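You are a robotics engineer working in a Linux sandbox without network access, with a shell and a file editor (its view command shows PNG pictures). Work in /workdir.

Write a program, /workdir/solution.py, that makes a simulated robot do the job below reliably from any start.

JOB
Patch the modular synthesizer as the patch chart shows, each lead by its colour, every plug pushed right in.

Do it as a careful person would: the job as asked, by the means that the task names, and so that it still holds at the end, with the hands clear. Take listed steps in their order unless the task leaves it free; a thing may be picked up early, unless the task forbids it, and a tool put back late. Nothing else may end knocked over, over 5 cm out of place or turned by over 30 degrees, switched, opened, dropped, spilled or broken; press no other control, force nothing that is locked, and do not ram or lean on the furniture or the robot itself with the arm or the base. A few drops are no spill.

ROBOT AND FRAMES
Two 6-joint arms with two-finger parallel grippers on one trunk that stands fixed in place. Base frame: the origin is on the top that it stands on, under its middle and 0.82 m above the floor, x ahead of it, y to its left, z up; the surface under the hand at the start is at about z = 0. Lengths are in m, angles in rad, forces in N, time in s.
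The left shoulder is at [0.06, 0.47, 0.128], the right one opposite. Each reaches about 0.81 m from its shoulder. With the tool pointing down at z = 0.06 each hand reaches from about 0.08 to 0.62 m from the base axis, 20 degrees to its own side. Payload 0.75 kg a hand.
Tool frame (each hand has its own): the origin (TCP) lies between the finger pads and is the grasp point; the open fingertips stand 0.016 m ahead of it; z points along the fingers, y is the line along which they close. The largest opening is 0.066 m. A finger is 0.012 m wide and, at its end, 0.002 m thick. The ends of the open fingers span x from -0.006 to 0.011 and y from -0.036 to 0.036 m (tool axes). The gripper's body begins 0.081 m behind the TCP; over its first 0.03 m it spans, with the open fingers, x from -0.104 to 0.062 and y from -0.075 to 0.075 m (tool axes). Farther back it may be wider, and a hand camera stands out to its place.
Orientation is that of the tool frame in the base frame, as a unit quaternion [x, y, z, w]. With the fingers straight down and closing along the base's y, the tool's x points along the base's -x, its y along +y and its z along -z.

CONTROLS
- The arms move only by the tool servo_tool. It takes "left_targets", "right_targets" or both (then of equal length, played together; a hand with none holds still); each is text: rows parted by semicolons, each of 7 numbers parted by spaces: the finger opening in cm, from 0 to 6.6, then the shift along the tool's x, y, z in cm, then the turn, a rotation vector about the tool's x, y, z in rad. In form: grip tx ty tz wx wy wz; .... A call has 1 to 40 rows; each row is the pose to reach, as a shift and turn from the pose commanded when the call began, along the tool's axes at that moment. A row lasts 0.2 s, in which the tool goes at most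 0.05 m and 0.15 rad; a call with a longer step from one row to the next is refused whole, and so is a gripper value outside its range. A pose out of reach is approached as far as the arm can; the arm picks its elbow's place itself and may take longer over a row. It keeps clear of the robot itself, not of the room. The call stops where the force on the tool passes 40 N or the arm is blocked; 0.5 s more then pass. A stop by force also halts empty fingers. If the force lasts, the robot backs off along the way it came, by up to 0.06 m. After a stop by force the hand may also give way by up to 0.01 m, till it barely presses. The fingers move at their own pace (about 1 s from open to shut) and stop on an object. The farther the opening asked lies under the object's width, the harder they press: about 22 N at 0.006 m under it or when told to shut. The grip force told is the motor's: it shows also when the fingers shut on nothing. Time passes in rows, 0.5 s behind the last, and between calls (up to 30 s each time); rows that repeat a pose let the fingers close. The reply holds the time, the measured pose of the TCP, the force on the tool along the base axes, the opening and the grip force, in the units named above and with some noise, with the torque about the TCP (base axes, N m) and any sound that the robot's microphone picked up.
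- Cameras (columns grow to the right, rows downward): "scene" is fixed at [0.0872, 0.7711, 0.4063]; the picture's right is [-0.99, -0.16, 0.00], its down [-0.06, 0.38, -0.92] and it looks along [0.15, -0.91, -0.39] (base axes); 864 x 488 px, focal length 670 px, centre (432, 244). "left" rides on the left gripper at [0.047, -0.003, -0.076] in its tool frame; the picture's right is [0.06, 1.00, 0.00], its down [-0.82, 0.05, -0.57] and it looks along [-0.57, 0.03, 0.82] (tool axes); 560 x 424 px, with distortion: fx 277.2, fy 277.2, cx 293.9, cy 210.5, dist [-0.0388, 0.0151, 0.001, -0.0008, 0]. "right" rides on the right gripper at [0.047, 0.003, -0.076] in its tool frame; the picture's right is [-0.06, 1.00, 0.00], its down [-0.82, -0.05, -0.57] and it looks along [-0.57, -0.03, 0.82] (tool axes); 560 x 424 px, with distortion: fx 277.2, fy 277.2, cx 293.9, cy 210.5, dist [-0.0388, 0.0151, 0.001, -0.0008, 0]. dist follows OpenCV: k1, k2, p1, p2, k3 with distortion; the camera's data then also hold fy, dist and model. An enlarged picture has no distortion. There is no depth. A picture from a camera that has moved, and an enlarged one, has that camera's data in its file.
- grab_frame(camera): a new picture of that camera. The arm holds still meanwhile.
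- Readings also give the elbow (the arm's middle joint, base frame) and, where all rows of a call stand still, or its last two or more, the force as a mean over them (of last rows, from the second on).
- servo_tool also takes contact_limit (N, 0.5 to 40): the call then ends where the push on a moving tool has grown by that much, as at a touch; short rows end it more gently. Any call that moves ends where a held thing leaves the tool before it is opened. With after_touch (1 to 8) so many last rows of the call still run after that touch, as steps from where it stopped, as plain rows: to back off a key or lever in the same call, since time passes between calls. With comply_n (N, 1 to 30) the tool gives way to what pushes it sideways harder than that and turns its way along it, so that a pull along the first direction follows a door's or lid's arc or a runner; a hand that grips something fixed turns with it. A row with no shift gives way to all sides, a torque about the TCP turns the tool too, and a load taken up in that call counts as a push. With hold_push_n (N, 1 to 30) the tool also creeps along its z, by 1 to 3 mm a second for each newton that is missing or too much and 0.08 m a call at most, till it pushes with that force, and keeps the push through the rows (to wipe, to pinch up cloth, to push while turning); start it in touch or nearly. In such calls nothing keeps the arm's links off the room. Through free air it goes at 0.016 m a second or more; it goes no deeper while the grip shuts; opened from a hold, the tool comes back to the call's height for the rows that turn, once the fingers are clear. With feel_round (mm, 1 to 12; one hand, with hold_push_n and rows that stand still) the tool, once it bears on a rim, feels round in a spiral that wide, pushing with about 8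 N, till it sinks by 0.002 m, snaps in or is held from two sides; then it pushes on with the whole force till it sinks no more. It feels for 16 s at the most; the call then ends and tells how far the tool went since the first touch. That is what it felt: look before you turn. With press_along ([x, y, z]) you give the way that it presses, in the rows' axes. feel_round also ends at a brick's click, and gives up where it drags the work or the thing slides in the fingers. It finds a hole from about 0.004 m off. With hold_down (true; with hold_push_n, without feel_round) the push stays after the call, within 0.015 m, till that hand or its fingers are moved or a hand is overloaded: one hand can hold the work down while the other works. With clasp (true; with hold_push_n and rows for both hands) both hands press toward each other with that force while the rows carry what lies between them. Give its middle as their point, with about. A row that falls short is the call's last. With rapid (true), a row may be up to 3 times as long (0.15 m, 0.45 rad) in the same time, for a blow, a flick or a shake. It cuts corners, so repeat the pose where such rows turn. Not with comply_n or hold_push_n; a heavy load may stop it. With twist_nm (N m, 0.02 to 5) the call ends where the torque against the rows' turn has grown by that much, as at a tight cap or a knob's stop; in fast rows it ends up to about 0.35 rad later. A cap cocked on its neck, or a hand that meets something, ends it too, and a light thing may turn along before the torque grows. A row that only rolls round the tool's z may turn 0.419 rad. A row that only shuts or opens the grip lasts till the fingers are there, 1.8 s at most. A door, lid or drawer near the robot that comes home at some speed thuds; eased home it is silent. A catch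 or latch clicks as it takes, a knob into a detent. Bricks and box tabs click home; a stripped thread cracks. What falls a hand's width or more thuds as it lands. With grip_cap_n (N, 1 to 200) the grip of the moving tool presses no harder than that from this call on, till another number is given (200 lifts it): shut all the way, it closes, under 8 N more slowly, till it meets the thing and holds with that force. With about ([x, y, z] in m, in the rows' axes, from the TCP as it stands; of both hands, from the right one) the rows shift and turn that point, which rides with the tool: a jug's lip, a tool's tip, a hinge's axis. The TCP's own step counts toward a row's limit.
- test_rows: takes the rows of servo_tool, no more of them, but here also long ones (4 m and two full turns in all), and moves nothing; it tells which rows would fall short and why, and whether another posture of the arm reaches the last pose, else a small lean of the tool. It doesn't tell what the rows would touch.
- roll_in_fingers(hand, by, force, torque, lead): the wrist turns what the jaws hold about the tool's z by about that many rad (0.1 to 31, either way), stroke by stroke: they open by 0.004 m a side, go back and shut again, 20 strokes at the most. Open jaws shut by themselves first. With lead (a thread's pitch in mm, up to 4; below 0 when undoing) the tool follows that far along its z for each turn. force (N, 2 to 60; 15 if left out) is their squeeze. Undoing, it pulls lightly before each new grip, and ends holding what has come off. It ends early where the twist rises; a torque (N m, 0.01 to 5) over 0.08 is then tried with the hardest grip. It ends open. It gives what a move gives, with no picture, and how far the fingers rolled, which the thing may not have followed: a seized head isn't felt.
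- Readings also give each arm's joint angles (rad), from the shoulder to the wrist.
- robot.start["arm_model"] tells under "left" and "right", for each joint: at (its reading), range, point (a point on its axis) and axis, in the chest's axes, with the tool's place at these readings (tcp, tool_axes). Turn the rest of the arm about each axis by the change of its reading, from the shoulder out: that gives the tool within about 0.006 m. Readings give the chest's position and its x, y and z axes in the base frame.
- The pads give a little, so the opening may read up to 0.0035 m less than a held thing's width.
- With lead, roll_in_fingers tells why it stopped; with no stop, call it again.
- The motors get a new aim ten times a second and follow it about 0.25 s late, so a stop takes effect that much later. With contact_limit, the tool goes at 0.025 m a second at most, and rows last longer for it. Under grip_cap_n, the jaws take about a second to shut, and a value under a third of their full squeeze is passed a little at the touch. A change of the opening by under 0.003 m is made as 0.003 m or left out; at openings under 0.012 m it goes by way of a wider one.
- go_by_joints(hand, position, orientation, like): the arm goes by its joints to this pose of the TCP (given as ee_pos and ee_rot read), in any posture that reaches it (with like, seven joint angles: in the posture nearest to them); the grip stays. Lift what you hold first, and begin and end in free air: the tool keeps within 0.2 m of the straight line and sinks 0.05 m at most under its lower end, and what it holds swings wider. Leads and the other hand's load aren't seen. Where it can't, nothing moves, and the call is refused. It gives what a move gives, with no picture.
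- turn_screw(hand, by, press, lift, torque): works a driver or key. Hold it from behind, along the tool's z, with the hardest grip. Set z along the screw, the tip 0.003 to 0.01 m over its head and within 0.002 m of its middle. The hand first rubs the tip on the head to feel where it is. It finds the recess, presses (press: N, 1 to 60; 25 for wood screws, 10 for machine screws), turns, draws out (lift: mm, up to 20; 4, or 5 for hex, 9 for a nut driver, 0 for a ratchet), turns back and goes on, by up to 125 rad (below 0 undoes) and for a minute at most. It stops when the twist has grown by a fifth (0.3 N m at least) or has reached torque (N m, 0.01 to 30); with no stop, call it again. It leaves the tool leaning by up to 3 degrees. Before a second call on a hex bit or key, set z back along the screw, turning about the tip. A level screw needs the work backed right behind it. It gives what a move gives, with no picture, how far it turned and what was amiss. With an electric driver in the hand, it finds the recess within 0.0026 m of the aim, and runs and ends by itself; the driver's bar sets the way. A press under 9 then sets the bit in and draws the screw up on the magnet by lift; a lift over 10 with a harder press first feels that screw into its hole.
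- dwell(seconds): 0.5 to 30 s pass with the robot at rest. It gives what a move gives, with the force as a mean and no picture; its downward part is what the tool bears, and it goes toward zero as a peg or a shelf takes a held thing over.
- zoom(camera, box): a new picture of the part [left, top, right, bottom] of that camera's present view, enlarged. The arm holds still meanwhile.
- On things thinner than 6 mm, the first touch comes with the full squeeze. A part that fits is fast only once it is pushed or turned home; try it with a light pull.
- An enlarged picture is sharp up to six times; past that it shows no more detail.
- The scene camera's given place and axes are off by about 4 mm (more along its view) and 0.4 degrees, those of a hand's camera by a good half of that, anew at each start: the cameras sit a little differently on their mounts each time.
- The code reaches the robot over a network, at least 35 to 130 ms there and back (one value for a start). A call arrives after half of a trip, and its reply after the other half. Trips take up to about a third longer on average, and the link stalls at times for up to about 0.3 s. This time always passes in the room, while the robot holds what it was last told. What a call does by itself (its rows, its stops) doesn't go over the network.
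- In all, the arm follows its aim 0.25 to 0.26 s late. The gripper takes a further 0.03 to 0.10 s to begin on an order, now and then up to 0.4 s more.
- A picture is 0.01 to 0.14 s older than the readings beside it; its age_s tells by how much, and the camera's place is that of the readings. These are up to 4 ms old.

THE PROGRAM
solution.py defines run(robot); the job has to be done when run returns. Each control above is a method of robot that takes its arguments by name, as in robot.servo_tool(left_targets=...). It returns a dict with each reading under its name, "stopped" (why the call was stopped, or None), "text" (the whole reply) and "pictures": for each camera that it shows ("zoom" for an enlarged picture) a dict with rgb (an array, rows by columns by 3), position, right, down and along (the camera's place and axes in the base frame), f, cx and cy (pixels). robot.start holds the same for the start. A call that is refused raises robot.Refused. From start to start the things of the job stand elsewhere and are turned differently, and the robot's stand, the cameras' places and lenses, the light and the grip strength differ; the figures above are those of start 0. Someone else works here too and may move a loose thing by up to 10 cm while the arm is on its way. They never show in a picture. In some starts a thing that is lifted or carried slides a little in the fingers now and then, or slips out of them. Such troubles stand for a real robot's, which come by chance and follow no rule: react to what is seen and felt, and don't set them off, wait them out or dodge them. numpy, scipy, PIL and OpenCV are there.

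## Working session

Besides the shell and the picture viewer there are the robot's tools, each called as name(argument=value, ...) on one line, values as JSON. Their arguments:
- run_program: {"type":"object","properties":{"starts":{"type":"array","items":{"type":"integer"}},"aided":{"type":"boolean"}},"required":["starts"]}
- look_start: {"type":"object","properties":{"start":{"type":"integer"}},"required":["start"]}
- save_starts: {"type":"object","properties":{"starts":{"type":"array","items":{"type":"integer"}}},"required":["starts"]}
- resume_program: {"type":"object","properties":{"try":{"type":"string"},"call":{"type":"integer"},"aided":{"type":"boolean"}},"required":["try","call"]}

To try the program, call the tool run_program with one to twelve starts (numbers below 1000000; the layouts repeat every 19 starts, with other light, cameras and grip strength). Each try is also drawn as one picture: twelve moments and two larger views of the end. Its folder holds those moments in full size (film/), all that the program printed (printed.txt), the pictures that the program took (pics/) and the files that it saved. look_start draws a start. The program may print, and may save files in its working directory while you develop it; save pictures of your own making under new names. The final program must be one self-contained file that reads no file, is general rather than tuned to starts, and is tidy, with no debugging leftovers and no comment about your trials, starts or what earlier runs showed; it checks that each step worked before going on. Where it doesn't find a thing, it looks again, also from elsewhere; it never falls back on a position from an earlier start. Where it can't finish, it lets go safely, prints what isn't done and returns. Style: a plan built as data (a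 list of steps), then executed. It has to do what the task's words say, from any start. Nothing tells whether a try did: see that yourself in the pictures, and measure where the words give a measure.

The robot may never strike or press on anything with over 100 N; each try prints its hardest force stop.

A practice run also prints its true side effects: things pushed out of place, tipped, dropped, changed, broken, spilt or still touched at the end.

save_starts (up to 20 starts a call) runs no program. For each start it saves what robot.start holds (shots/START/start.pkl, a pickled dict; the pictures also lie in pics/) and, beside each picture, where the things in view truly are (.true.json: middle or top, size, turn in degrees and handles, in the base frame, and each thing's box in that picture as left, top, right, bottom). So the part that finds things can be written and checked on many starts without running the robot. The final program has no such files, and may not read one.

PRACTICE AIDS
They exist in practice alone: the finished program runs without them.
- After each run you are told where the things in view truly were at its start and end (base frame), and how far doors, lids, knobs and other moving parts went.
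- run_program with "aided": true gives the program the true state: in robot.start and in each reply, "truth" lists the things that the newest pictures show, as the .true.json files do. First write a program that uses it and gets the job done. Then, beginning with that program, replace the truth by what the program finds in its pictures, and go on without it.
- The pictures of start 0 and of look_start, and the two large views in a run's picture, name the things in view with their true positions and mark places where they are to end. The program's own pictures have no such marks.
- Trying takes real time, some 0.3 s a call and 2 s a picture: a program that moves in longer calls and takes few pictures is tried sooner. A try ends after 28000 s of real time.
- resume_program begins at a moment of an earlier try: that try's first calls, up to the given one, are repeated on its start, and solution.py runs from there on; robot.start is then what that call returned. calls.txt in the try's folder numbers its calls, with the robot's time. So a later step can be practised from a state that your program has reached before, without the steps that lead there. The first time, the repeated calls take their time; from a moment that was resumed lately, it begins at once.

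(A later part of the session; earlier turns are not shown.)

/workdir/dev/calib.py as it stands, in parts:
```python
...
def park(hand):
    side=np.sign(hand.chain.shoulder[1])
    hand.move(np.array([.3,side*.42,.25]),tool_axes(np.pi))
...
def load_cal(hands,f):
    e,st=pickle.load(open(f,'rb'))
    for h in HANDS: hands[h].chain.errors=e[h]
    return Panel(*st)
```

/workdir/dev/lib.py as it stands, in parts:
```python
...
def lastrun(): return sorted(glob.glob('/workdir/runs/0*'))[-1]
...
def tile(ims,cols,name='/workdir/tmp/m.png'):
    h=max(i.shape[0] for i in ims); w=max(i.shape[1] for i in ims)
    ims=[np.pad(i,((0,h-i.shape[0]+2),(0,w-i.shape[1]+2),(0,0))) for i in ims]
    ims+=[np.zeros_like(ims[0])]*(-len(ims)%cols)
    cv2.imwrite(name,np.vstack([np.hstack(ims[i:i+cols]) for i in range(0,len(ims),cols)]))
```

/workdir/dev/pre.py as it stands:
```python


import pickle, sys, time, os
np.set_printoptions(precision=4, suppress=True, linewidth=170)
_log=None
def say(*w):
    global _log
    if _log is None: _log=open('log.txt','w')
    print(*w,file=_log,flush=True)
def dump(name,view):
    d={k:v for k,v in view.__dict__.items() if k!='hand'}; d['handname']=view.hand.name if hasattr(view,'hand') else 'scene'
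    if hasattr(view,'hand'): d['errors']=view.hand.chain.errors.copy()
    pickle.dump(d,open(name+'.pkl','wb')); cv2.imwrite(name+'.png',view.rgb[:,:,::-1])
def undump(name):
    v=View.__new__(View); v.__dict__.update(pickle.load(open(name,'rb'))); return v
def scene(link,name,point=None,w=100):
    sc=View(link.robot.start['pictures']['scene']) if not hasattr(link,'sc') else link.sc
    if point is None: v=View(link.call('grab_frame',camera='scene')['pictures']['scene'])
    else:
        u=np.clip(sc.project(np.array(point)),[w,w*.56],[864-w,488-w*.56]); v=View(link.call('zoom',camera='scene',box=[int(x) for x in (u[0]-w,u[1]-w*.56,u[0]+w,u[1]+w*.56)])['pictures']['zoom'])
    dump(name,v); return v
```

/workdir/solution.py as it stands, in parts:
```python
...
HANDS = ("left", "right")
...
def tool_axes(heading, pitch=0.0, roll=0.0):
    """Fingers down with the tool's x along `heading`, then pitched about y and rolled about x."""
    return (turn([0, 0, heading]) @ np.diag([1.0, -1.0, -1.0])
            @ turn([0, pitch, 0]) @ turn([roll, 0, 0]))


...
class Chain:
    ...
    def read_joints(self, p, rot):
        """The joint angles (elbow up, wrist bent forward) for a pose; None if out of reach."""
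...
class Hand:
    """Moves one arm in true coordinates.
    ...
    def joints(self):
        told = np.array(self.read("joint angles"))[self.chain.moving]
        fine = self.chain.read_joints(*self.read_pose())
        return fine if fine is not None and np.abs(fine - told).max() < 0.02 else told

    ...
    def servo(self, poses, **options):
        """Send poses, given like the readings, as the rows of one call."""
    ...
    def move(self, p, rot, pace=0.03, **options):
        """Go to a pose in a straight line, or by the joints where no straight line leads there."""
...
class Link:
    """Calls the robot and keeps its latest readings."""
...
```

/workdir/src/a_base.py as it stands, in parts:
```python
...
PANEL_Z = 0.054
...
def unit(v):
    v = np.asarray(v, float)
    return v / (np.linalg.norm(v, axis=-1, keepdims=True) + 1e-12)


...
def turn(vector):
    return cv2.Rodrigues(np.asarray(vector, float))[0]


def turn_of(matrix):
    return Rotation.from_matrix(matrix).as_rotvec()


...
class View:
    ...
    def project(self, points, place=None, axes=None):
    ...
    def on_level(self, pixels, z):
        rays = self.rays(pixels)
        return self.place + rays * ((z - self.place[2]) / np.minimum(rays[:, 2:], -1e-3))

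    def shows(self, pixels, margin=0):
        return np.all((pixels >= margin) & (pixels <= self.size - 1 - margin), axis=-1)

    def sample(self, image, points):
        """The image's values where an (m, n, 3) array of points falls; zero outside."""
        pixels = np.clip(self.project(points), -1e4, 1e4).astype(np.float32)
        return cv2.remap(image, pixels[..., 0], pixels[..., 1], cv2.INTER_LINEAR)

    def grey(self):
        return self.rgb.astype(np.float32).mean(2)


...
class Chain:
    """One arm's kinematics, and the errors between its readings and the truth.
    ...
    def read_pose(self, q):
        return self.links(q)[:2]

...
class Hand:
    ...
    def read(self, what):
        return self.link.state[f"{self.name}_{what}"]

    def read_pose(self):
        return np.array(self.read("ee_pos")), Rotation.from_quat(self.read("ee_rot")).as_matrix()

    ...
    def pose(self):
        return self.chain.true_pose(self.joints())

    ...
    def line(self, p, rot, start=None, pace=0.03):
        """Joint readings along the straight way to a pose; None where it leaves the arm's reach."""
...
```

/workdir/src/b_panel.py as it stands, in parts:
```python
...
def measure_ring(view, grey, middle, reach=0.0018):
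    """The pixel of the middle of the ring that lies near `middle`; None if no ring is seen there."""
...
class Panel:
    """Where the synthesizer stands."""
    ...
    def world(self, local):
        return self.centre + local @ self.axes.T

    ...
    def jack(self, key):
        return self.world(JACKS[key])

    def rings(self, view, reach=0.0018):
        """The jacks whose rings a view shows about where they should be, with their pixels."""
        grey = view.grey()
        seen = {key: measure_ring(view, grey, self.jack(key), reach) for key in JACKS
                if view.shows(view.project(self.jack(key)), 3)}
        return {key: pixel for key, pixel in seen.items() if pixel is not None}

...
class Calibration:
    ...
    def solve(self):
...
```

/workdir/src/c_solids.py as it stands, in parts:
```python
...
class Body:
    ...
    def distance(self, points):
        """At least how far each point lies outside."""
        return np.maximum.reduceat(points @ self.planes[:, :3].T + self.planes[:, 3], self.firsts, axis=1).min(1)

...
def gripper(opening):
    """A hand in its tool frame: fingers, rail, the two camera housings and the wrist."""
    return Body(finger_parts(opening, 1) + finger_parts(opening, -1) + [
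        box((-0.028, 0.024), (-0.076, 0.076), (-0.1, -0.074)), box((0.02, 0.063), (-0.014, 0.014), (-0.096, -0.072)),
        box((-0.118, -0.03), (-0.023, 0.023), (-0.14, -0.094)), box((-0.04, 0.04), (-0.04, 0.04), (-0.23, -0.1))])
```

View /workdir/tmp/m.png

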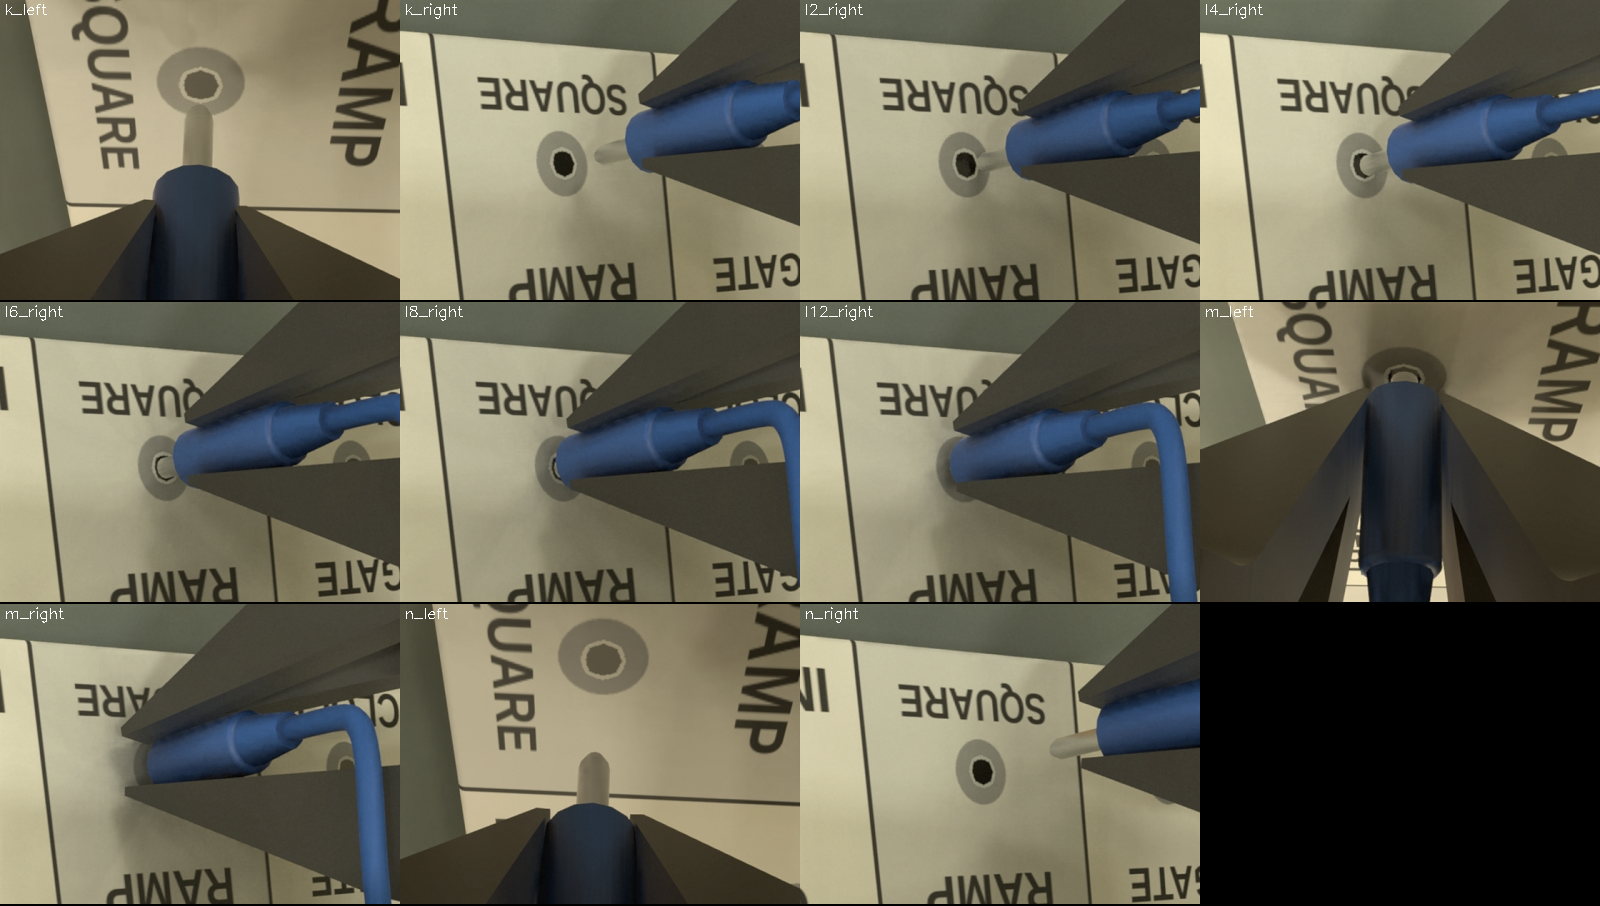

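```bash
cd /workdir; cat > src/d_plug.py <<'E'


# ---------------------------------------------------------------- seeing plugs

# A plug's pose is a pair: the middle of its shoulder, where the pin leaves the barrel, and the
# way its pin points.
PIN, BARREL, RELIEF, BARREL_RADIUS = 0.0135, 0.024, 0.0095, 0.005
FLANK = np.r_[np.c_[np.linspace(0.001, 0.022, 15), np.full(15, BARREL_RADIUS)],
              np.c_[np.linspace(0.0255, 0.0325, 6), np.linspace(0.0037, 0.0029, 6)]]


def middle_of(plug):
    return plug[0] - plug[1] * BARREL / 2


def to_world(pose, plug):
    return pose[0] + pose[1] @ plug[0], pose[1] @ plug[1]


def to_tool(pose, plug):
    return (plug[0] - pose[0]) @ pose[1], plug[1] @ pose[1]


def chroma(rgb, white):
    """Colours as complex numbers: the angle is the hue and the length the saturation."""
    balanced = rgb / white * white.mean()
    arrow = balanced @ np.exp(2j * np.pi * np.arange(3) / 3)
    top = balanced.max(-1)
    return arrow / (np.abs(arrow) + 1e-6) * (top - balanced.min(-1)) / (top + 4)


def likeness(view, colour):
    """How much each pixel has of a colour: about 1 on a lead of that colour."""
    if not hasattr(view, "chroma"):
        view.chroma = chroma(cv2.GaussianBlur(view.rgb.astype(np.float32), (0, 0), 0.8), view.white)
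    ratio = view.chroma / colour
    tolerance = 0.2 if 0 < np.angle(colour) % (2 * np.pi) < 1.2 else 0.4
    return (np.minimum(np.abs(ratio), 1.1) * np.exp(-(np.angle(ratio) / tolerance) ** 4)).astype(np.float32)


def outline(plug, eye):
    """Points on the outline of a plug's coloured part as seen from `eye`, and the outward ways."""
    shoulder, axis = plug
    sight = unit(shoulder - eye)
    side, ahead, slant = unit(np.cross(axis, sight)), unit(axis - (axis @ sight) * sight), axis @ sight
    bulge = np.cross(side, axis) * np.sign(np.cross(side, axis) @ ahead + 1e-9)
    points = [shoulder - FLANK[:, :1] * axis + sign * FLANK[:, 1:] * side for sign in (1, -1)]
    ways = [np.tile(sign * side, (len(FLANK), 1)) for sign in (1, -1)]
    for back, radius, sines, sign in ((0.0, BARREL_RADIUS, (0.1, 0.3, 0.45, 0.55, 0.65, 0.75, 0.85), 1),
                                      (BARREL, 0.0047, (0.9,), -1), (BARREL + RELIEF, 0.0028, (0.8,), -1)):
        sin = np.r_[sines, np.negative(sines)][:, None]
        cos = sign * np.sqrt(1 - sin ** 2)
        points.append(shoulder - back * axis + radius * (sin * side + cos * bulge))
        ways.append(sin * abs(slant) * side + cos * ahead)
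    points, ways = np.vstack(points), np.vstack(ways)
    rays = unit(points - eye)
    return points, unit(ways - np.sum(ways * rays, 1, keepdims=True) * rays)


def in_sight(view, points):
    """Which points lie in the picture and behind no part of either hand."""
    along = points[:, None] + unit(view.place - points)[:, None] * np.arange(0.001, 0.075, 0.002)[:, None]
    seen = view.shows(view.project(points), 2)
    for (p, rot), opening in view.hands:
        seen &= gripper(opening).distance((along.reshape(-1, 3) - p) @ rot).reshape(len(points), -1).min(1) > 0.0002
    return seen


def edges(view, image, points, ways, reach):
    """How far outward of each point the colour ends, and how clearly."""
    steps = np.linspace(-reach, reach, 41)
    profile = ndimage.gaussian_filter1d(view.sample(image, points[:, None] + steps[:, None] * ways[:, None]), 1.5, axis=1)
    fall = np.maximum(-np.gradient(profile, axis=1), 0)
    peak = np.argmax(fall * np.exp(-(steps / reach) ** 2), axis=1)
    near = fall * (np.abs(steps - steps[peak, None]) <= max(reach / 4, 0.0003))
    return near @ steps / (near.sum(1) + 1e-9), near.sum(1)


def fit_plug(views, colour, guess, doubt=(0.01, 0.5), reach=0.003):
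    """Fit a plug's outline to the views, starting from a guess that is off by about `doubt`.

    Returns the pose and, for each view, the share of the outline in sight that was found.
    Each picture may be a little out of place as a whole, and its edges a little too wide.
    """
    images, plug = [likeness(view, colour) for view in views], guess
    size = 6 + 4 * len(views)
    spread = np.r_[np.broadcast_to(doubt[0], 3), np.full(3, doubt[1]), np.tile([3e-4, 3e-4, 3e-4, 4e-5], len(views))]
    slack = np.zeros((len(views), 4))
    for reach in (reach, reach, 0.6 * reach, 0.0012, 0.0008, 0.0008):
        centre, rows, misses, clear, owner = middle_of(plug), [], [], [], []
        for i, (view, image) in enumerate(zip(views, images)):
            points, ways = outline(plug, view.place)
            seen = in_sight(view, points)
            points, ways = points[seen], ways[seen]
            block = np.zeros((len(points), size))
            block[:, :6] = np.c_[ways, np.cross(points - centre, ways)]
            block[:, 6 + 4 * i:10 + 4 * i] = np.c_[ways, np.ones(len(ways))]
            found, clarity = edges(view, image, points + slack[i, :3], ways, reach) if seen.any() else ([], [])
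            rows.append(block)
            misses.append(found + ways @ slack[i, :3])
            clear.append(clarity)
            owner.append(np.full(len(points), i))
        rows, misses, clear, owner = np.vstack(rows), np.concatenate(misses), np.concatenate(clear) > 0.2, np.concatenate(owner)
        back = np.r_[middle_of(guess) - centre, np.cross(plug[1], guess[1]), np.zeros(size - 6)]
        weight = clear * 1.0
        for scale in (reach / 2, reach / 4, reach / 6):
            info = rows.T @ (rows * weight[:, None]) / scale ** 2 + np.diag(spread ** -2.0)
            x = np.linalg.solve(info, rows.T @ (misses * weight) / scale ** 2 + back / spread ** 2)
            weight = clear / (1 + ((rows @ x - misses) / scale) ** 2) ** 2
        axis, slack = turn(x[3:6]) @ plug[1], x[6:].reshape(-1, 4)
        plug = centre + x[:3] + axis * BARREL / 2, axis
    good = clear & (np.abs(rows @ x - misses) < 0.0003)
    return plug, np.array([good[owner == i].sum() / max(np.sum(owner == i), 20) for i in range(len(views))])
E
cat >> dev/lib.py <<'E'
def draw_plug(v,plug,im=None,col=(0,255,255)):
    im=(255*(v.rgb[:,:,::-1]/255.)**.7).astype(np.uint8) if im is None else im
    pts,w=outline(plug,v.place); seen=in_sight(v,pts)
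    for u,s in zip(v.project(pts),seen): cv2.circle(im,tuple((u*16).astype(int)),20,col if s else (0,0,255),-1,cv2.LINE_AA,4)
    a,b=v.project(np.array([plug[0],plug[0]+PIN*plug[1]])); cv2.line(im,tuple((a*16).astype(int)),tuple((b*16).astype(int)),(0,255,0),1,cv2.LINE_AA,4)
    return im
def white_of(v,P):
    px=[v.sample(v.rgb.astype(np.float32),(P.jack(k)+np.array([[[0,.012,0],[0,-.012,0]]])))[0] for k in P.rings(v)]
    return np.median(np.vstack(px),0)
E
cat > /tmp/t.py <<'E'
exec(open('/workdir/dev/lib.py').read())
d='/workdir/runs/010_start0/'; P=Panel(*pickle.load(open(d+'cal.pkl','rb'))[1])
W={'left':white_of(undump(d+'jraw.pkl'),P),'right':white_of(undump('/workdir/runs/011_start0/j_rawR.pkl'),P)}; print(W)
def ld(f):
    v=undump(f); v.white=W[v.handname]; v.hands=[((v.tcp,v.tool_axes),round(v.opening,4))]; return v
vs=[ld(d+f'plug{i}.pkl') for i in range(5)]
g=(P.world(np.array([-.008,.2045-.011,.013-PANEL_Z])),-P.axes[:,1])
col=np.median(chroma(vs[0].rgb[200:260,220:380].astype(float),W['left']).real)+1j*np.median(chroma(vs[0].rgb[200:260,220:380].astype(float),W['left']).imag); print(abs(col),np.degrees(np.angle(col)))
ims=[]
for v in vs:
    t=time.time(); pl,q=fit_plug([v],col,g); print(pl,q,time.time()-t)
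pl,q=fit_plug(vs,col,g); print('all',pl,q)
ims=[draw_plug(v,pl) for v in vs[::2]]
e='/workdir/runs/012_start0/'; J=P.jack((1,2))
for n,h in (('k',.017),('m',.004),('n',.025)):
    vs=[ld(e+f'{n}_{s}.pkl') for s in ('left','right')]
    for v in vs:
        v.hands=[vs[0].hands[0]]
        px=measure_ring(v,v.grey(),J,.003); print('ring off',None if px is None else np.round(1000*(v.on_level(px,PANEL_Z)[0]-J),2))
    g=to_world((vs[0].tcp,vs[0].tool_axes),(np.array([.0082,0,.0219 if n=='k' else .018]),np.array([np.sin(.44),0,np.cos(.44)])))
    for sub in (vs[:1],vs[1:],vs):
        pl,q=fit_plug(sub,col,g,(.003,.1)); h=to_tool((vs[0].tcp,vs[0].tool_axes),pl); print(n,np.round(1000*(pl[0]-J),2),np.round(pl[1],3),q,'hold',np.round(h[0]*1000,2),np.round(np.degrees([np.arctan2(h[1][0],h[1][2]),h[1][1]]),1))
    ims+=[draw_plug(v,pl) for v in vs]
tile(ims,3)
E
python3 /tmp/t.py
```

```text
{'left': array([152.9531, 139.876 , 105.3359], dtype=float32), 'right': array([152.459 , 144.584 , 111.3613], dtype=float32)}
0.6478147559693724 -135.95273210262766
(array([0.2588, 0.1559, 0.0139]), array([ 0.0639, -0.9978, -0.0194])) [1.] 0.0915384292602539
(array([0.2596, 0.1557, 0.0134]), array([ 0.0554, -0.9981, -0.0268])) [1.] 0.07066583633422852
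(array([0.2593, 0.1558, 0.0121]), array([ 0.0615, -0.998 , -0.0115])) [0.9667] 0.07447934150695801
(array([0.2593, 0.1554, 0.0137]), array([ 0.0572, -0.9975,  0.0416])) [0.9333] 0.07172966003417969
(array([0.2598, 0.156 , 0.0135]), array([ 0.0568, -0.9983,  0.0145])) [1.] 0.06911230087280273
all (array([0.2594, 0.1557, 0.0129]), array([ 0.0581, -0.9983, -0.0042])) [0.9667 0.9833 0.9667 0.9333 1.    ]
ring off [ 0.2  -0.08 -0.  ]
ring off [ 0.   -0.21 -0.  ]
k [ 0.21 -1.45 17.85] [-0.005 -0.008 -1.   ] [0.7] hold [ 6.98 -0.14 21.39] [24.9 -0.4]
k [-1.69 -3.11 22.44] [-0.077 -0.095 -0.993] [0.4898] hold [ 3.52 -2.04 17.94] [19.9 -4.5]
k [ 0.09  2.28 21.32] [-0.012  0.042 -0.999] [0.9091 0.7879] hold [ 8.87 -0.25 16.66] [27.7 -0.8]
ring off [ 0.1  -0.16  0.  ]
ring off None
m [ 0.33 -3.97  1.23] [-0.01   0.067 -0.998] [0.8889] hold [ 7.73 -0.17 13.37] [31.7 -1. ]
m [ 0.27 -0.62  3.09] [ 0.002  0.055 -0.998] [0.5897] hold [ 9.82 -0.22 10.15] [31.1 -0.3]
m [ 0.41 -1.05  3.56] [-0.001  0.067 -0.998] [0.8542 0.8   ] hold [ 9.22 -0.08  9.94] [31.8 -0.5]
ring off [-0.22  4.31 -0.  ]
ring off None
n [-0.3   1.33 27.19] [ 0.009 -0.044 -0.999] [0.65] hold [ 4.38  0.06 18.1 ] [20.7  1.4]
n [-2.53  1.96 26.45] [-0.116  0.055 -0.992] [0.3784] hold [ 5.28 -2.15 18.55] [26.5 -5.7]
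n [-0.66 -0.44 25.48] [-0.04  -0.024 -0.999] [0.65   0.2222] hold [ 3.43 -0.29 20.37] [21.9 -1.4]
```

View /workdir/tmp/m.png

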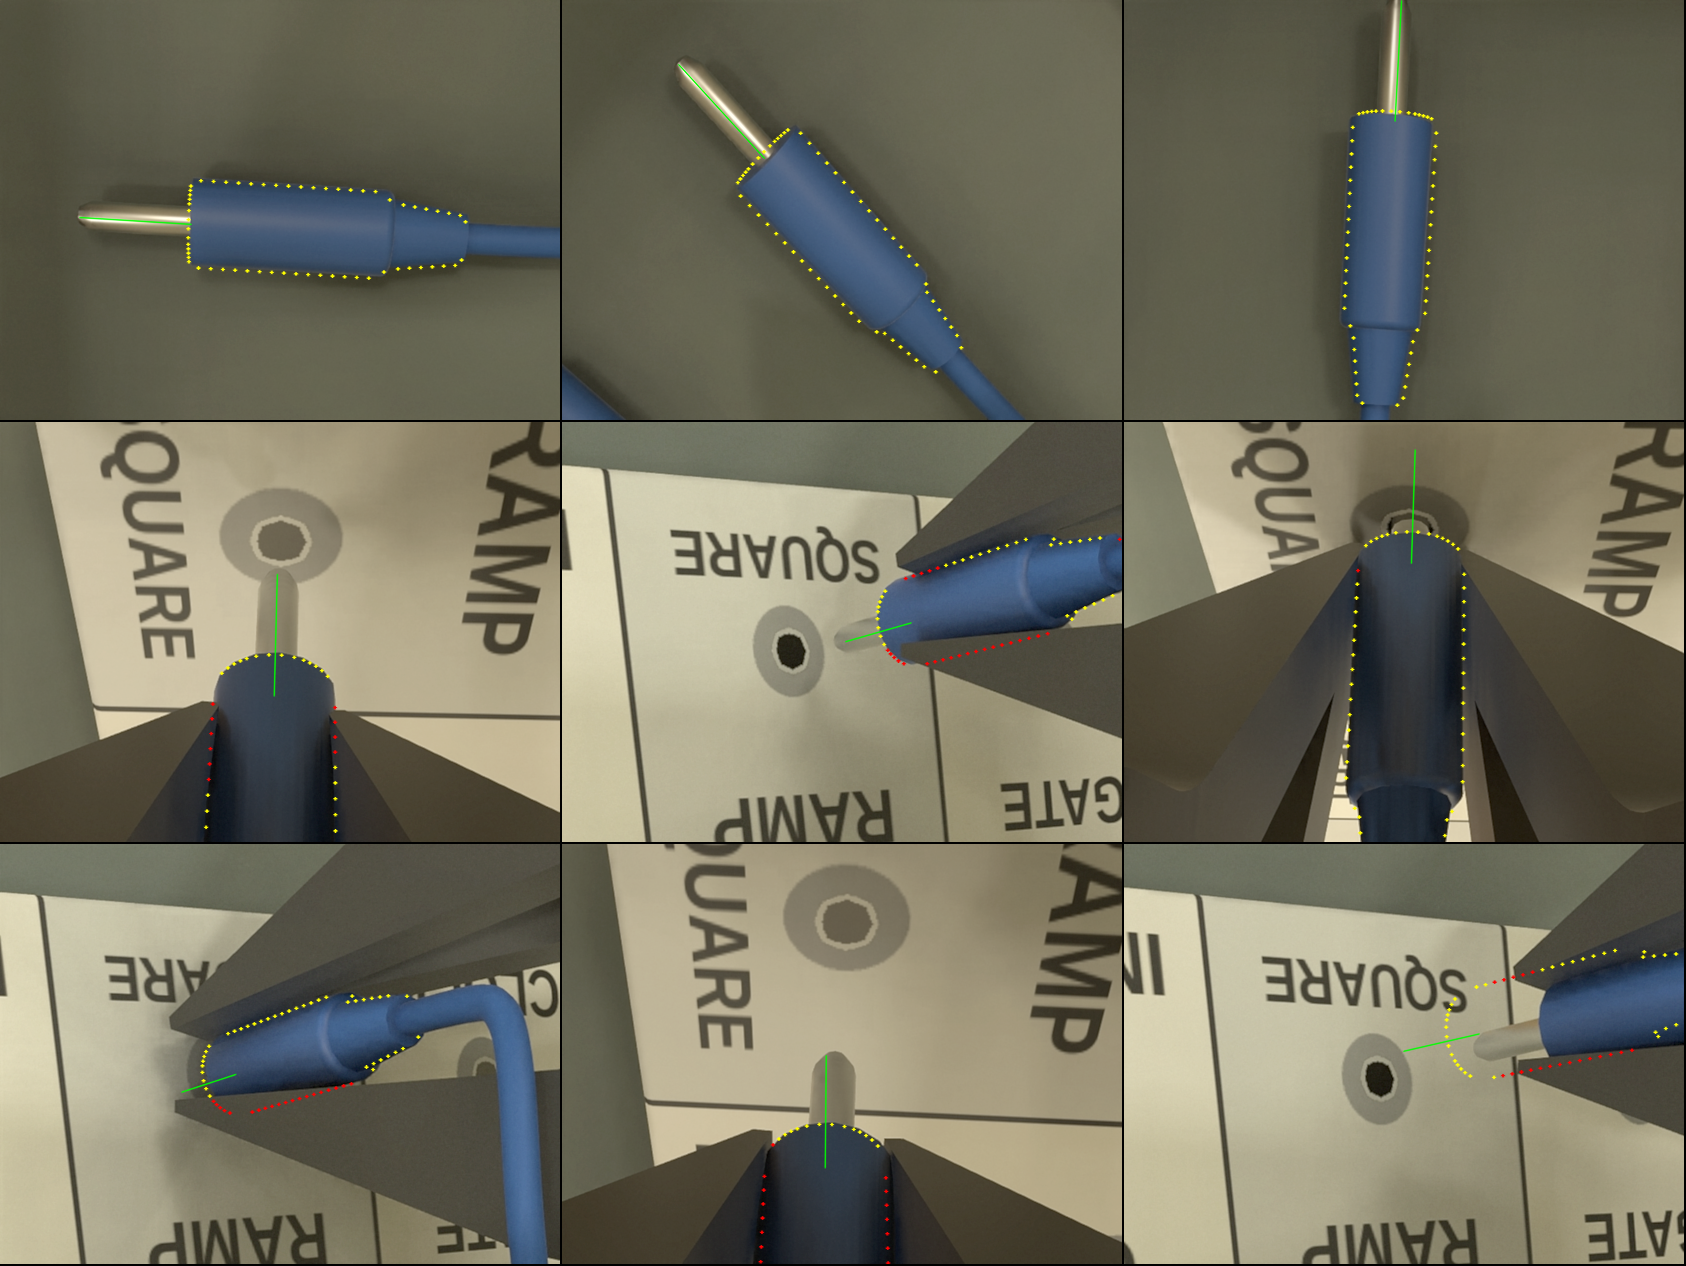

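```bash
cd /workdir; cat > dev/e10.py <<'E'
def run(robot):
    link=Link(robot); hands={h:Hand(link,h) for h in HANDS}
    L,R=hands['left'],hands['right']
    panel=load_cal(hands,'/workdir/runs/010_start0/cal.pkl'); yaw=panel.stand[2]
    data=[]
    for H,O,key in ((L,R,(1,2)),(R,L,(4,1))):
      park(O)
      for rot in (tool_axes(np.pi/2*(1 if H is L else -1),-.44),tool_axes(np.pi,.3)):
        H.grip=0.0; p=panel.jack(key)+[0.01,0.012,.004]-rot@[.004,0,.016]
        H.move(p+[0,0,.08],rot); H.move(p+[0,0,.01],rot); H.move(p,rot)
        p0,r0=H.command
        for i,(d,w) in enumerate([((0,0,-.003*k),(0,0,0)) for k in range(8)]+[((0,0,-.018),np.array(w)*.05) for w in ((1,0,0),(-1,0,0),(0,1,0),(0,-1,0),(0,0,2),(0,0,-2))]+[((0,0,0),(0,0,0))]):
            r=H.servo([(p0+d,r0@turn(w))]*4)
            data.append((H.name,H.chain.read_joints(*H.command),H.joints(),link.state.get(H.name+'_mean force',H.read('contact_force')),H.read('moment'),H.pose()[0]+H.pose()[1]@[.004,0,.016]))
            if i<8: say(i,data[-1][3],data[-1][5])
        H.move(p+[0,0,.1],rot)
    pickle.dump(data,open('stiff.pkl','wb'))
E
cat src/*.py dev/pre.py dev/calib.py dev/mech.py dev/e10.py > solution.py
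```

```text
(no output)
```

run_program(starts=[0], aided=true)

```text
start 0: the program ran to its end; ended at 125 s after 78 calls; force stops 0; side effects: none; picture: runs/013_start0/film.png
truly, at the start (base frame, m): red patch lead middle [0.176, 0.257, 0.01]; red plug middle [0.161, 0.162, 0.013], turned 98.0 degrees; red plug middle [0.205, 0.165, 0.013], turned 59.0 degrees; yellow patch lead middle [0.219, -0.338, 0.01]; yellow plug middle [0.19, -0.246, 0.013], turned 110.0 degrees; blue patch lead middle [0.268, 0.264, 0.01]; blue plug middle [0.253, 0.168, 0.013], turned 153.0 degrees; blue plug middle [0.297, 0.172, 0.013], turned 52.0 degrees; green patch lead middle [0.311, -0.332, 0.01]; green plug middle [0.282, -0.24, 0.013], turned 100.0 degrees; green plug middle [0.326, -0.236, 0.013], turned 106.0 degrees; purple patch lead middle [0.36, 0.27, 0.01]; purple plug middle [0.345, 0.175, 0.013], turned 101.0 degrees; purple plug middle [0.388, 0.178, 0.013], turned 143.0 degrees; orange patch lead middle [0.402, -0.325, 0.01]; orange plug middle [0.374, -0.233, 0.013], turned 110.0 degrees
truly, at the end (base frame, m): red patch lead middle [0.176, 0.257, 0.01]; red plug middle [0.161, 0.162, 0.013], turned 167.0 degrees; red plug middle [0.205, 0.165, 0.013], turned 176.0 degrees; yellow patch lead middle [0.219, -0.338, 0.01]; yellow plug middle [0.19, -0.246, 0.013], turned 20.0 degrees; yellow plug middle [0.234, -0.243, 0.013], turned 40.0 degrees; blue patch lead middle [0.268, 0.264, 0.01]; blue plug middle [0.253, 0.169, 0.013], turned 139.0 degrees; blue plug middle [0.297, 0.172, 0.013], turned 168.0 degrees; green patch lead middle [0.311, -0.331, 0.01]; green plug middle [0.282, -0.239, 0.013], turned 21.0 degrees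; green plug middle [0.326, -0.236, 0.013], turned 36.0 degrees; purple patch lead middle [0.36, 0.27, 0.01]; purple plug middle [0.345, 0.175, 0.013], turned 165.0 degrees; purple plug middle [0.388, 0.179, 0.013], turned 177.0 degrees; orange patch lead middle [0.402, -0.325, 0.01]
```

```bash
cd /workdir; cat > /tmp/t.py <<'E'
exec(open('/workdir/dev/lib.py').read())
data=pickle.load(open(lastrun()+'/stiff.pkl','rb')); st=pickle.load(open('/workdir/shots/0/start.pkl','rb'))
for h in HANDS:
    c=Chain(st,h); D=[];T=[]
    for n,qc,q,F,M,tip in data:
        if n!=h: continue
        p,r=c.read_pose(q); J=np.array([np.r_[(c.read_pose(q+1e-5*e)[0]-p),turn_of(c.read_pose(q+1e-5*e)[1]@r.T)] for e in np.eye(6)]).T/1e-5
        D.append(qc-q); T.append(-J.T@np.r_[F,M])
    D,T=np.array(D),np.array(T)
    for j in range(6):
        A=np.c_[D[:,j],np.ones(len(D))]; x=np.linalg.lstsq(A,T[:,j],rcond=None)[0]; print(h,j,x,'res',np.std(A@x-T[:,j]).round(3),'range',np.ptp(T[:,j]).round(2))
E
python3 /tmp/t.py; cat $(ls -d runs/0* | tail -1)/log.txt
```

```text
left 0 [204.7934  -0.1477] res 0.363 range 2.26
left 1 [216.6428   0.4258] res 2.001 range 12.15
left 2 [220.8181   0.8709] res 0.807 range 6.92
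left 3 [24.5595 -0.3809] res 0.223 range 1.02
left 4 [60.3933 -0.2156] res 0.757 range 3.42
left 5 [2.6646 0.0068] res 0.04 range 0.18
right 0 [263.2198  -0.3912] res 0.384 range 1.86
right 1 [205.5685   0.6376] res 2.02 range 12.86
right 2 [244.0228   0.8001] res 1.191 range 6.99
right 3 [20.9163 -0.3641] res 0.161 range 0.87
right 4 [59.2921 -0.1886] res 1.066 range 4.15
right 5 [ 0.3519 -0.0183] res 0.035 range 0.13
0 [0.63, -1.15, 2.8] [0.2285 0.0441 0.0569]
1 [0.7, -0.25, 4.39] [0.2285 0.0438 0.0546]
2 [0.2, 2.35, 10.31] [0.2288 0.0429 0.0546]
3 [-0.41, 3.81, 13.7] [0.229  0.0419 0.0546]
4 [-1.12, 5.05, 17.64] [0.2292 0.0411 0.0547]
5 [-1.76, 6.83, 20.07] [0.2293 0.0407 0.0547]
6 [-2.08, 7.8, 21.52] [0.2297 0.0396 0.0547]
7 [-2.41, 9.04, 24.45] [0.2303 0.0386 0.0548]
0 [1.09, -0.99, 2.21] [0.229  0.0441 0.0574]
1 [0.92, -1.07, 2.49] [0.2292 0.0441 0.0547]
2 [2.21, -0.26, 9.55] [0.2292 0.0441 0.0543]
3 [2.52, 0.77, 15.78] [0.2291 0.044  0.0543]
4 [2.21, 2.31, 18.98] [0.2291 0.0439 0.0543]
5 [1.76, 3.64, 21.51] [0.229  0.0439 0.0542]
6 [0.87, 4.99, 24.03] [0.2291 0.0439 0.0542]
7 [0.3, 7.95, 28.95] [0.229  0.0438 0.0542]
0 [0.51, 0.64, 2.73] [ 0.2713 -0.0985  0.0585]
1 [0.16, -1.35, 7.42] [ 0.2717 -0.0976  0.0565]
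2 [-0.47, -3.64, 14.37] [ 0.2719 -0.0971  0.0565]
3 [-1.41, -5.22, 16.52] [ 0.2726 -0.0964  0.0564]
4 [-2.2, -6.59, 19.29] [ 0.2731 -0.0954  0.0564]
5 [-2.38, -8.45, 25.14] [ 0.2735 -0.0946  0.0565]
6 [-3.27, -9.46, 26.44] [ 0.274  -0.0939  0.0564]
7 [-3.77, -10.84, 28.96] [ 0.2744 -0.0927  0.0565]
0 [0.62, 0.5, 2.3] [ 0.2708 -0.0981  0.0578]
1 [1.41, 0.81, 7.38] [ 0.2709 -0.0979  0.0564]
2 [3.38, 0.04, 16.75] [ 0.2709 -0.0979  0.0563]
3 [2.24, -1.57, 19.25] [ 0.2709 -0.0978  0.0562]
4 [1.62, -2.97, 21.99] [ 0.271  -0.0979  0.0562]
5 [0.74, -4.94, 25.49] [ 0.271  -0.0978  0.0562]
6 [0.04, -6.44, 29.49] [ 0.271  -0.0978  0.0561]
7 [-0.63, -7.98, 33.49] [ 0.2711 -0.0978  0.0561]
```

```bash
cd /workdir; cat > /tmp/t.py <<'E'
exec(open('/workdir/dev/lib.py').read())
np.set_printoptions(precision=2)
data=pickle.load(open(lastrun()+'/stiff.pkl','rb')); st=pickle.load(open('/workdir/shots/0/start.pkl','rb'))
for h in HANDS[:1]:
    c=Chain(st,h); D=[];T=[]
    for n,qc,q,F,M,tip in data:
        if n!=h: continue
        p,r=c.read_pose(q); J=np.array([np.r_[(c.read_pose(q+1e-5*e)[0]-p),turn_of(c.read_pose(q+1e-5*e)[1]@r.T)] for e in np.eye(6)]).T/1e-5
        print(np.round((qc-q)*1000,0),-J.T@np.r_[F,M],F,M)
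E
python3 /tmp/t.py
```

```text
[ 2. 13.  3. -1. -1.  4.] [-0.04  1.13  1.19 -0.09  0.2   0.05] [0.63, -1.15, 2.8] [0.16, 0.06, -0.1]
[ 1. 14.  3.  0. -0.  3.] [ 0.15  1.78  1.44 -0.05  0.18  0.06] [0.7, -0.25, 4.39] [0.2, 0.03, -0.09]
[ 3. 18.  7. -3. -4.  5.] [ 0.4   4.22  2.49 -0.15  0.05  0.04] [0.2, 2.35, 10.31] [0.25, 0.05, -0.09]
[ 2. 24.  9. -2. -5.  5.] [ 0.4   5.66  3.1  -0.24 -0.01  0.05] [-0.41, 3.81, 13.7] [0.24, 0.05, -0.09]
[ 2. 30.  9. -5. -4.  3.] [ 0.36  7.39  3.97 -0.46 -0.01 -0.01] [-1.12, 5.05, 17.64] [0.18, 0.09, -0.05]
[  2.  35.  13.   0. -10.  -3.] [ 0.37  8.28  4.05 -0.39 -0.26  0.03] [-1.76, 6.83, 20.07] [0.31, 0.06, -0.08]
[  2.  40.  15.   1. -11.  -4.] [ 0.42  8.89  4.21 -0.4  -0.31  0.02] [-2.08, 7.8, 21.52] [0.32, 0.05, -0.06]
[  2.  45.  18.   1. -12.  -4.] [ 0.47 10.15  4.77 -0.47 -0.35  0.03] [-2.41, 9.04, 24.45] [0.32, 0.08, -0.09]
[-0. 44. 11. -4.  8. -1.] [-0.42  7.1   3.91 -0.64  0.13  0.06] [-2.75, 3.75, 16.03] [-0.06, -0.24, 0.07]
[  1.  35.  18.   5. -10. -12.] [ 0.69  9.64  4.89 -0.39  0.04 -0.04] [-1.5, 7.75, 23.14] [0.28, 0.16, -0.03]
[-3. 43.  5. -2. 17. -5.] [-0.48  6.76  3.95 -0.54  0.38  0.06] [-2.42, 2.82, 15.05] [-0.12, -0.2, 0.04]
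[ 3. 37. 19. -2. -7. -4.] [ 0.89 10.41  5.43 -0.52  0.08  0.01] [-1.16, 8.31, 24.84] [0.31, 0.07, -0.07]
[  1.  42.   6. -16.  14.   0.] [-0.56  6.53  3.73 -0.7   0.28 -0.03] [-2.83, 2.99, 14.62] [-0.16, -0.1, 0.1]
[ 1. 40. 11. -0. 10. -1.] [ 0.11  6.54  4.19 -0.38  0.7   0.11] [-0.8, 2.4, 14.36] [-0.12, -0.26, 0.02]
[ 1.  7.  2. -5.  8. -5.] [-0.05  1.72  1.55 -0.22  0.54 -0.  ] [0.02, -0.84, 3.26] [-0.18, -0.16, 0.09]
[ 4.  9.  8.  1. -6.  3.] [ 0.25  0.9   0.79 -0.07  0.04 -0.03] [1.09, -0.99, 2.21] [0.14, 0.06, -0.03]
[ 4.  9.  9.  3. -5.  2.] [ 0.13  1.    0.83 -0.12 -0.01 -0.01] [0.92, -1.07, 2.49] [0.16, 0.08, -0.06]
[  5.  13.  11.   0. -11.   2.] [ 0.76  4.17  2.62 -0.22 -0.27  0.03] [2.21, -0.26, 9.55] [0.18, 0.0, -0.11]
[  6.  16.  15.  -1. -18.   3.] [ 1.07  6.86  3.91 -0.49 -0.71  0.01] [2.52, 0.77, 15.78] [0.22, 0.05, -0.11]
[  6.  23.  15.  -3. -21.   0.] [ 1.25  8.18  4.26 -0.6  -1.14 -0.03] [2.21, 2.31, 18.98] [0.25, 0.08, -0.08]
[  6.  28.  17.  -2. -25.   1.] [ 1.28  9.2   4.47 -0.61 -1.54 -0.04] [1.76, 3.64, 21.51] [0.32, 0.05, -0.1]
[  6.  35.  17.  -2. -27.   0.] [ 1.16 10.25  4.66 -0.76 -1.94 -0.05] [0.87, 4.99, 24.03] [0.32, 0.06, -0.08]
[  7.  41.  17.  -4. -30.   2.] [ 1.43 12.25  5.04 -0.85 -2.73 -0.06] [0.3, 7.95, 28.95] [0.36, 0.12, -0.1]
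[  6.  35.  17.  -1. -26.  -7.] [ 1.55 10.84  4.4  -0.63 -2.39 -0.07] [0.5, 8.08, 25.79] [0.37, 0.08, -0.09]
[ 6. 44.  3. -7. -5. -4.] [ 0.33  7.8   1.76 -0.55 -2.62 -0.03] [-3.64, 9.98, 18.16] [-0.12, -0.1, 0.08]
[  4.  35.  22.   4. -25.  -8.] [ 1.7  10.    4.85 -0.65 -1.7  -0.01] [2.6, 4.27, 23.25] [0.31, 0.04, -0.14]
[  5.  35.  13.  -5. -22.  -1.] [ 0.9  10.09  4.21 -0.71 -2.15 -0.03] [-0.28, 6.25, 23.84] [0.29, 0.14, -0.08]
[  4.  41.   8.   0. -11. -10.] [ 0.36  7.77  1.67 -0.38 -2.63 -0.03] [-3.66, 10.42, 18.28] [0.0, -0.19, 0.04]
[ 4. 40.  8. -3. -9.  7.] [ 0.43  7.78  2.67 -0.57 -1.96  0.02] [-1.78, 6.88, 18.08] [0.04, -0.07, -0.04]
[ 2. 11. -7.  0.  7. -4.] [-0.18  0.1  -1.49  0.17 -1.09  0.  ] [-2.96, 5.63, 0.52] [-0.14, -0.08, 0.06]
```

```bash
cd /workdir; cat > /tmp/t.py <<'E'
exec(open('/workdir/dev/lib.py').read())
np.set_printoptions(precision=2)
data=pickle.load(open(lastrun()+'/stiff.pkl','rb')); st=pickle.load(open('/workdir/shots/0/start.pkl','rb'))
for h in HANDS:
  for mode in ('pos','pos3','full','damp'):
    c=Chain(st,h); A=[];B=[]
    for i,(n,qc,q,F,M,tip) in enumerate(data):
        if n!=h: continue
        p,r=c.read_pose(q); J=np.array([np.r_[(c.read_pose(q+1e-5*e)[0]-p),turn_of(c.read_pose(q+1e-5*e)[1]@r.T)] for e in np.eye(6)]).T/1e-5
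        if mode=='pos': G=np.linalg.pinv(J[:3].T)
        if mode=='pos3': G=np.c_[np.linalg.pinv(J[:3,:3].T),np.zeros((3,3))]
        if mode=='full': G=np.linalg.pinv(J.T)[:3]
        if mode=='damp': G=(np.linalg.inv(J@J.T+.01*np.eye(6))@J)[:3]
        blk=np.zeros((3,6)); k=(i//15)%2; blk[:,3*k:3*k+3]=np.eye(3)
        A.append(np.c_[-G*(qc-q),blk]); B.append(F)
    A=np.vstack(A);B=np.concatenate(B); x=np.linalg.lstsq(A,B,rcond=None)[0]; print(h,mode,x,(A@x-B).reshape(-1,3).std(0))
    if mode=='pos' and h=='left': print((A@x-B).reshape(-1,3).T)
E
python3 /tmp/t.py
```

```text
left pos [  564.54   226.56   416.69   484.94   250.55 12767.62    -0.54    -0.62    -1.42    -2.72    -2.65    -0.67] [1.11 2.05 2.73]
[[-0.76 -1.01 -0.31 -0.23 -0.33 -0.35 -0.11  0.34  0.01  1.34 -1.85  2.53 -1.02  0.44  1.3   1.43  1.84  0.38 -0.01 -0.5  -1.01 -1.2  -1.41 -0.79  1.41 -0.66 -1.94
   1.6   0.19  0.66]
 [ 4.59  3.43  1.29  0.07  0.55  1.28  0.38 -0.28  0.01 -3.52  0.61 -6.3  -0.17  0.5  -2.42 -0.86 -0.83 -0.35 -0.46  0.59  1.31  2.88  2.49  0.69 -1.55 -0.24  1.15
  -1.27 -1.15 -2.39]
 [ 2.81  1.66 -1.08 -1.74 -2.4  -1.13  0.11 -0.02  4.07 -4.25  3.   -5.87  3.74  3.6  -2.52  3.25  3.16 -0.65 -3.17 -2.84 -1.92 -0.99 -2.31 -2.69  2.84 -0.5  -1.96
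   3.35  2.73  1.7 ]]
left pos3 [324.12 165.96  50.24  -0.    -0.    -0.     2.31  -6.84   2.27   0.17  -4.64   5.67] [1.32 2.42 4.86]
left full [-140.56  134.58   -6.3  -160.05  166.85   75.08    5.5    -5.5     6.77    3.63   -1.61    5.86] [2.04 2.82 3.39]
left damp [-217.22  175.54   17.69 -203.55  201.88   79.81    5.26   -5.64    5.28    3.71   -1.01    3.52] [1.89 2.66 2.77]
right pos [    537.61     212.33     457.28     448.04     257.56 -139638.22      -1.76       0.46      -0.64      -1.15       3.64      -0.8 ] [1.57 2.33 3.28]
right pos3 [233.26 157.45   0.96   0.     0.     0.     3.3    7.73   4.53   3.23   5.97   5.39] [1.71 2.72 5.28]
right full [  35.16  137.35  -57.59 -297.8   185.79  129.2     6.01    6.05    4.1     5.16    4.76    6.5 ] [3.15 1.96 3.26]
right damp [  30.41  168.87  -42.87 -384.68  216.88  155.94    5.13    6.      3.4     4.48    3.83    4.31] [2.95 1.95 2.99]
```

```bash
cd /workdir; cat > /tmp/t.py <<'E'
exec(open('/workdir/dev/lib.py').read())
d='/workdir/runs/010_start0/'; P=Panel(*pickle.load(open(d+'cal.pkl','rb'))[1])
W={'left':np.array([153,140,105.]),'right':np.array([152.5,144.6,111.4])}; col=.65*np.exp(-1j*np.radians(136))
def ld(f):
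    v=undump(f); v.white=W[v.handname]; v.hands=[((v.tcp,v.tool_axes),round(v.opening,4))]; return v
def desc(v,pl):
    h=to_tool((v.tcp,v.tool_axes),pl); return f"{v.handname} {np.round(h[0]*1000,1)} {np.round(np.degrees([np.arctan2(h[1][0],h[1][2]),h[1][1]]),1)}"
e='/workdir/runs/011_start0/'; ims=[]
for n in 'ab':
    v=ld(e+n+'_left.pkl'); g=to_world((v.tcp,v.tool_axes),(np.array([.0158,0,.0115]),np.array([1.,0,0]))); pl,q=fit_plug([v],col,g,(.003,.1)); print(n,desc(v,pl),q,pl[0])
g=(np.array([0.28, 0.08, 0.19]), np.array([-0.9437, -0.1072, -0.3129]))
for n in 'cdefghi':
    vs=[ld(e+f'{n}_{s}.pkl') for s in ('left','right')]
    hs=[v.hands[0] for v in vs]; pls=[]
    for v in vs:
        v.hands=hs; pl,q=fit_plug([v],col,g,(.004,.1),.005); pl,q=fit_plug([v],col,pl,(.004,.1)); pls.append(pl); print(n,' single',desc(v,pl),q)
    r=[unit(p[0]-v.place) for p,v in zip(pls,vs)]; print('   ray gap',np.round(1000*unit(np.cross(*r))@(pls[0][0]-pls[1][0]),2),'angle',np.degrees(np.arccos(r[0]@r[1])).round())
    pl,q=fit_plug(vs,col,((pls[0][0]+pls[1][0])/2,pls[1][1]),(.004,.1)); print(n,'both',desc(vs[0],pl),desc(vs[1],pl),q,pl[0])
    if n in 'cgi': ims+=[draw_plug(v,p) for v,p in zip(vs,pls)]
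tile(ims,3)
E
python3 /tmp/t.py
```

```text
a left [16.5 -0.7 11.3] [90.9 -0.1] [0.9107] [0.2597 0.1549 0.0135]
b left [16.8 -0.1 10.7] [90.  -0.1] [0.8857] [0.2596 0.1547 0.1121]
c  single left [15.8 -0.4 13.4] [88.1 -0.6] [0.75]
c  single right [14.5 -6.2 52.6] [-87.2  -1.8] [0.9667]
   ray gap -1.26 angle 146.0
c both left [16.1 -0.7 10.2] [93.5 -0.5] right [14.3 -5.8 51.8] [-87.2  -1.5] [0.6585 0.9667] [0.28   0.0799 0.1944]
d  single left [15.6 -0.4 14. ] [87.3 -0.4] [0.7812]
d  single right [15.2 -4.1 11.9] [-87.  -2.] [0.8966]
   ray gap -1.16 angle 148.0
d both left [16.  -0.6 10.5] [93.5 -0.3] right [15.  -3.8 11.5] [-87.1  -1.9] [0.7073 0.9   ] [0.2801 0.0798 0.1948]
e  single left [15.7 -0.2 13.4] [88.7 -0. ] [0.7]
e  single right [15.4 -0.2 10.4] [-90.6  -0.4] [0.931]
   ray gap -0.65 angle 146.0
e both left [16.1 -0.6 10.4] [92.9  0.3] right [15.1  0.2 11.3] [-87.2  -0.5] [0.6316 0.9333] [0.2813 0.0807 0.1944]
f  single left [15.5  2.7 15. ] [87.4 -0.5] [0.86]
f  single right [15.3 -0.  11.1] [-89.1  -0.2] [1.]
   ray gap -0.85 angle 144.0
f both left [16.1  2.1 11.6] [91.1 -0.5] right [15.1  0.5 10.8] [-89.3  -0.3] [0.88 1.  ] [0.2812 0.0806 0.1927]
g  single left [ 8.6 -0.6 20.4] [27.5 -0.5] [0.98]
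g  single right [14.1 -0.1 13.1] [-95.2  -1.2] [0.9714]
   ray gap 0.88 angle 109.0
g both left [ 9.5 -0.8 19. ] [25.2 -0.5] right [15.1  0.4 11.4] [-90.   -0.6] [0.98 1.  ] [0.2813 0.0814 0.1923]
h  single left [ 8.3 -0.3 21.6] [30.5 -0.5] [1.]
h  single right [15.1 -0.2 11.2] [-91.   -1.7] [0.9286]
   ray gap 0.83 angle 109.0
h both left [ 9.4 -0.8 18.9] [26.7 -0.7] right [15.2  0.3 11.2] [-88.8  -1.6] [0.9487 0.9286] [0.2815 0.0813 0.1922]
i  single left [ 7.5 -0.2 22.4] [26.3 -0.4] [0.9394]
i  single right [17.5 -6.2 53.8] [-86.7  -1.3] [0.8929]
   ray gap 0.96 angle 116.0
i both left [ 9.  -0.7 18.9] [26.  -0.3] right [18.  -5.3 51.3] [-88.9  -0.7] [0.8378 0.8846] [0.2818 0.0809 0.192 ]
```

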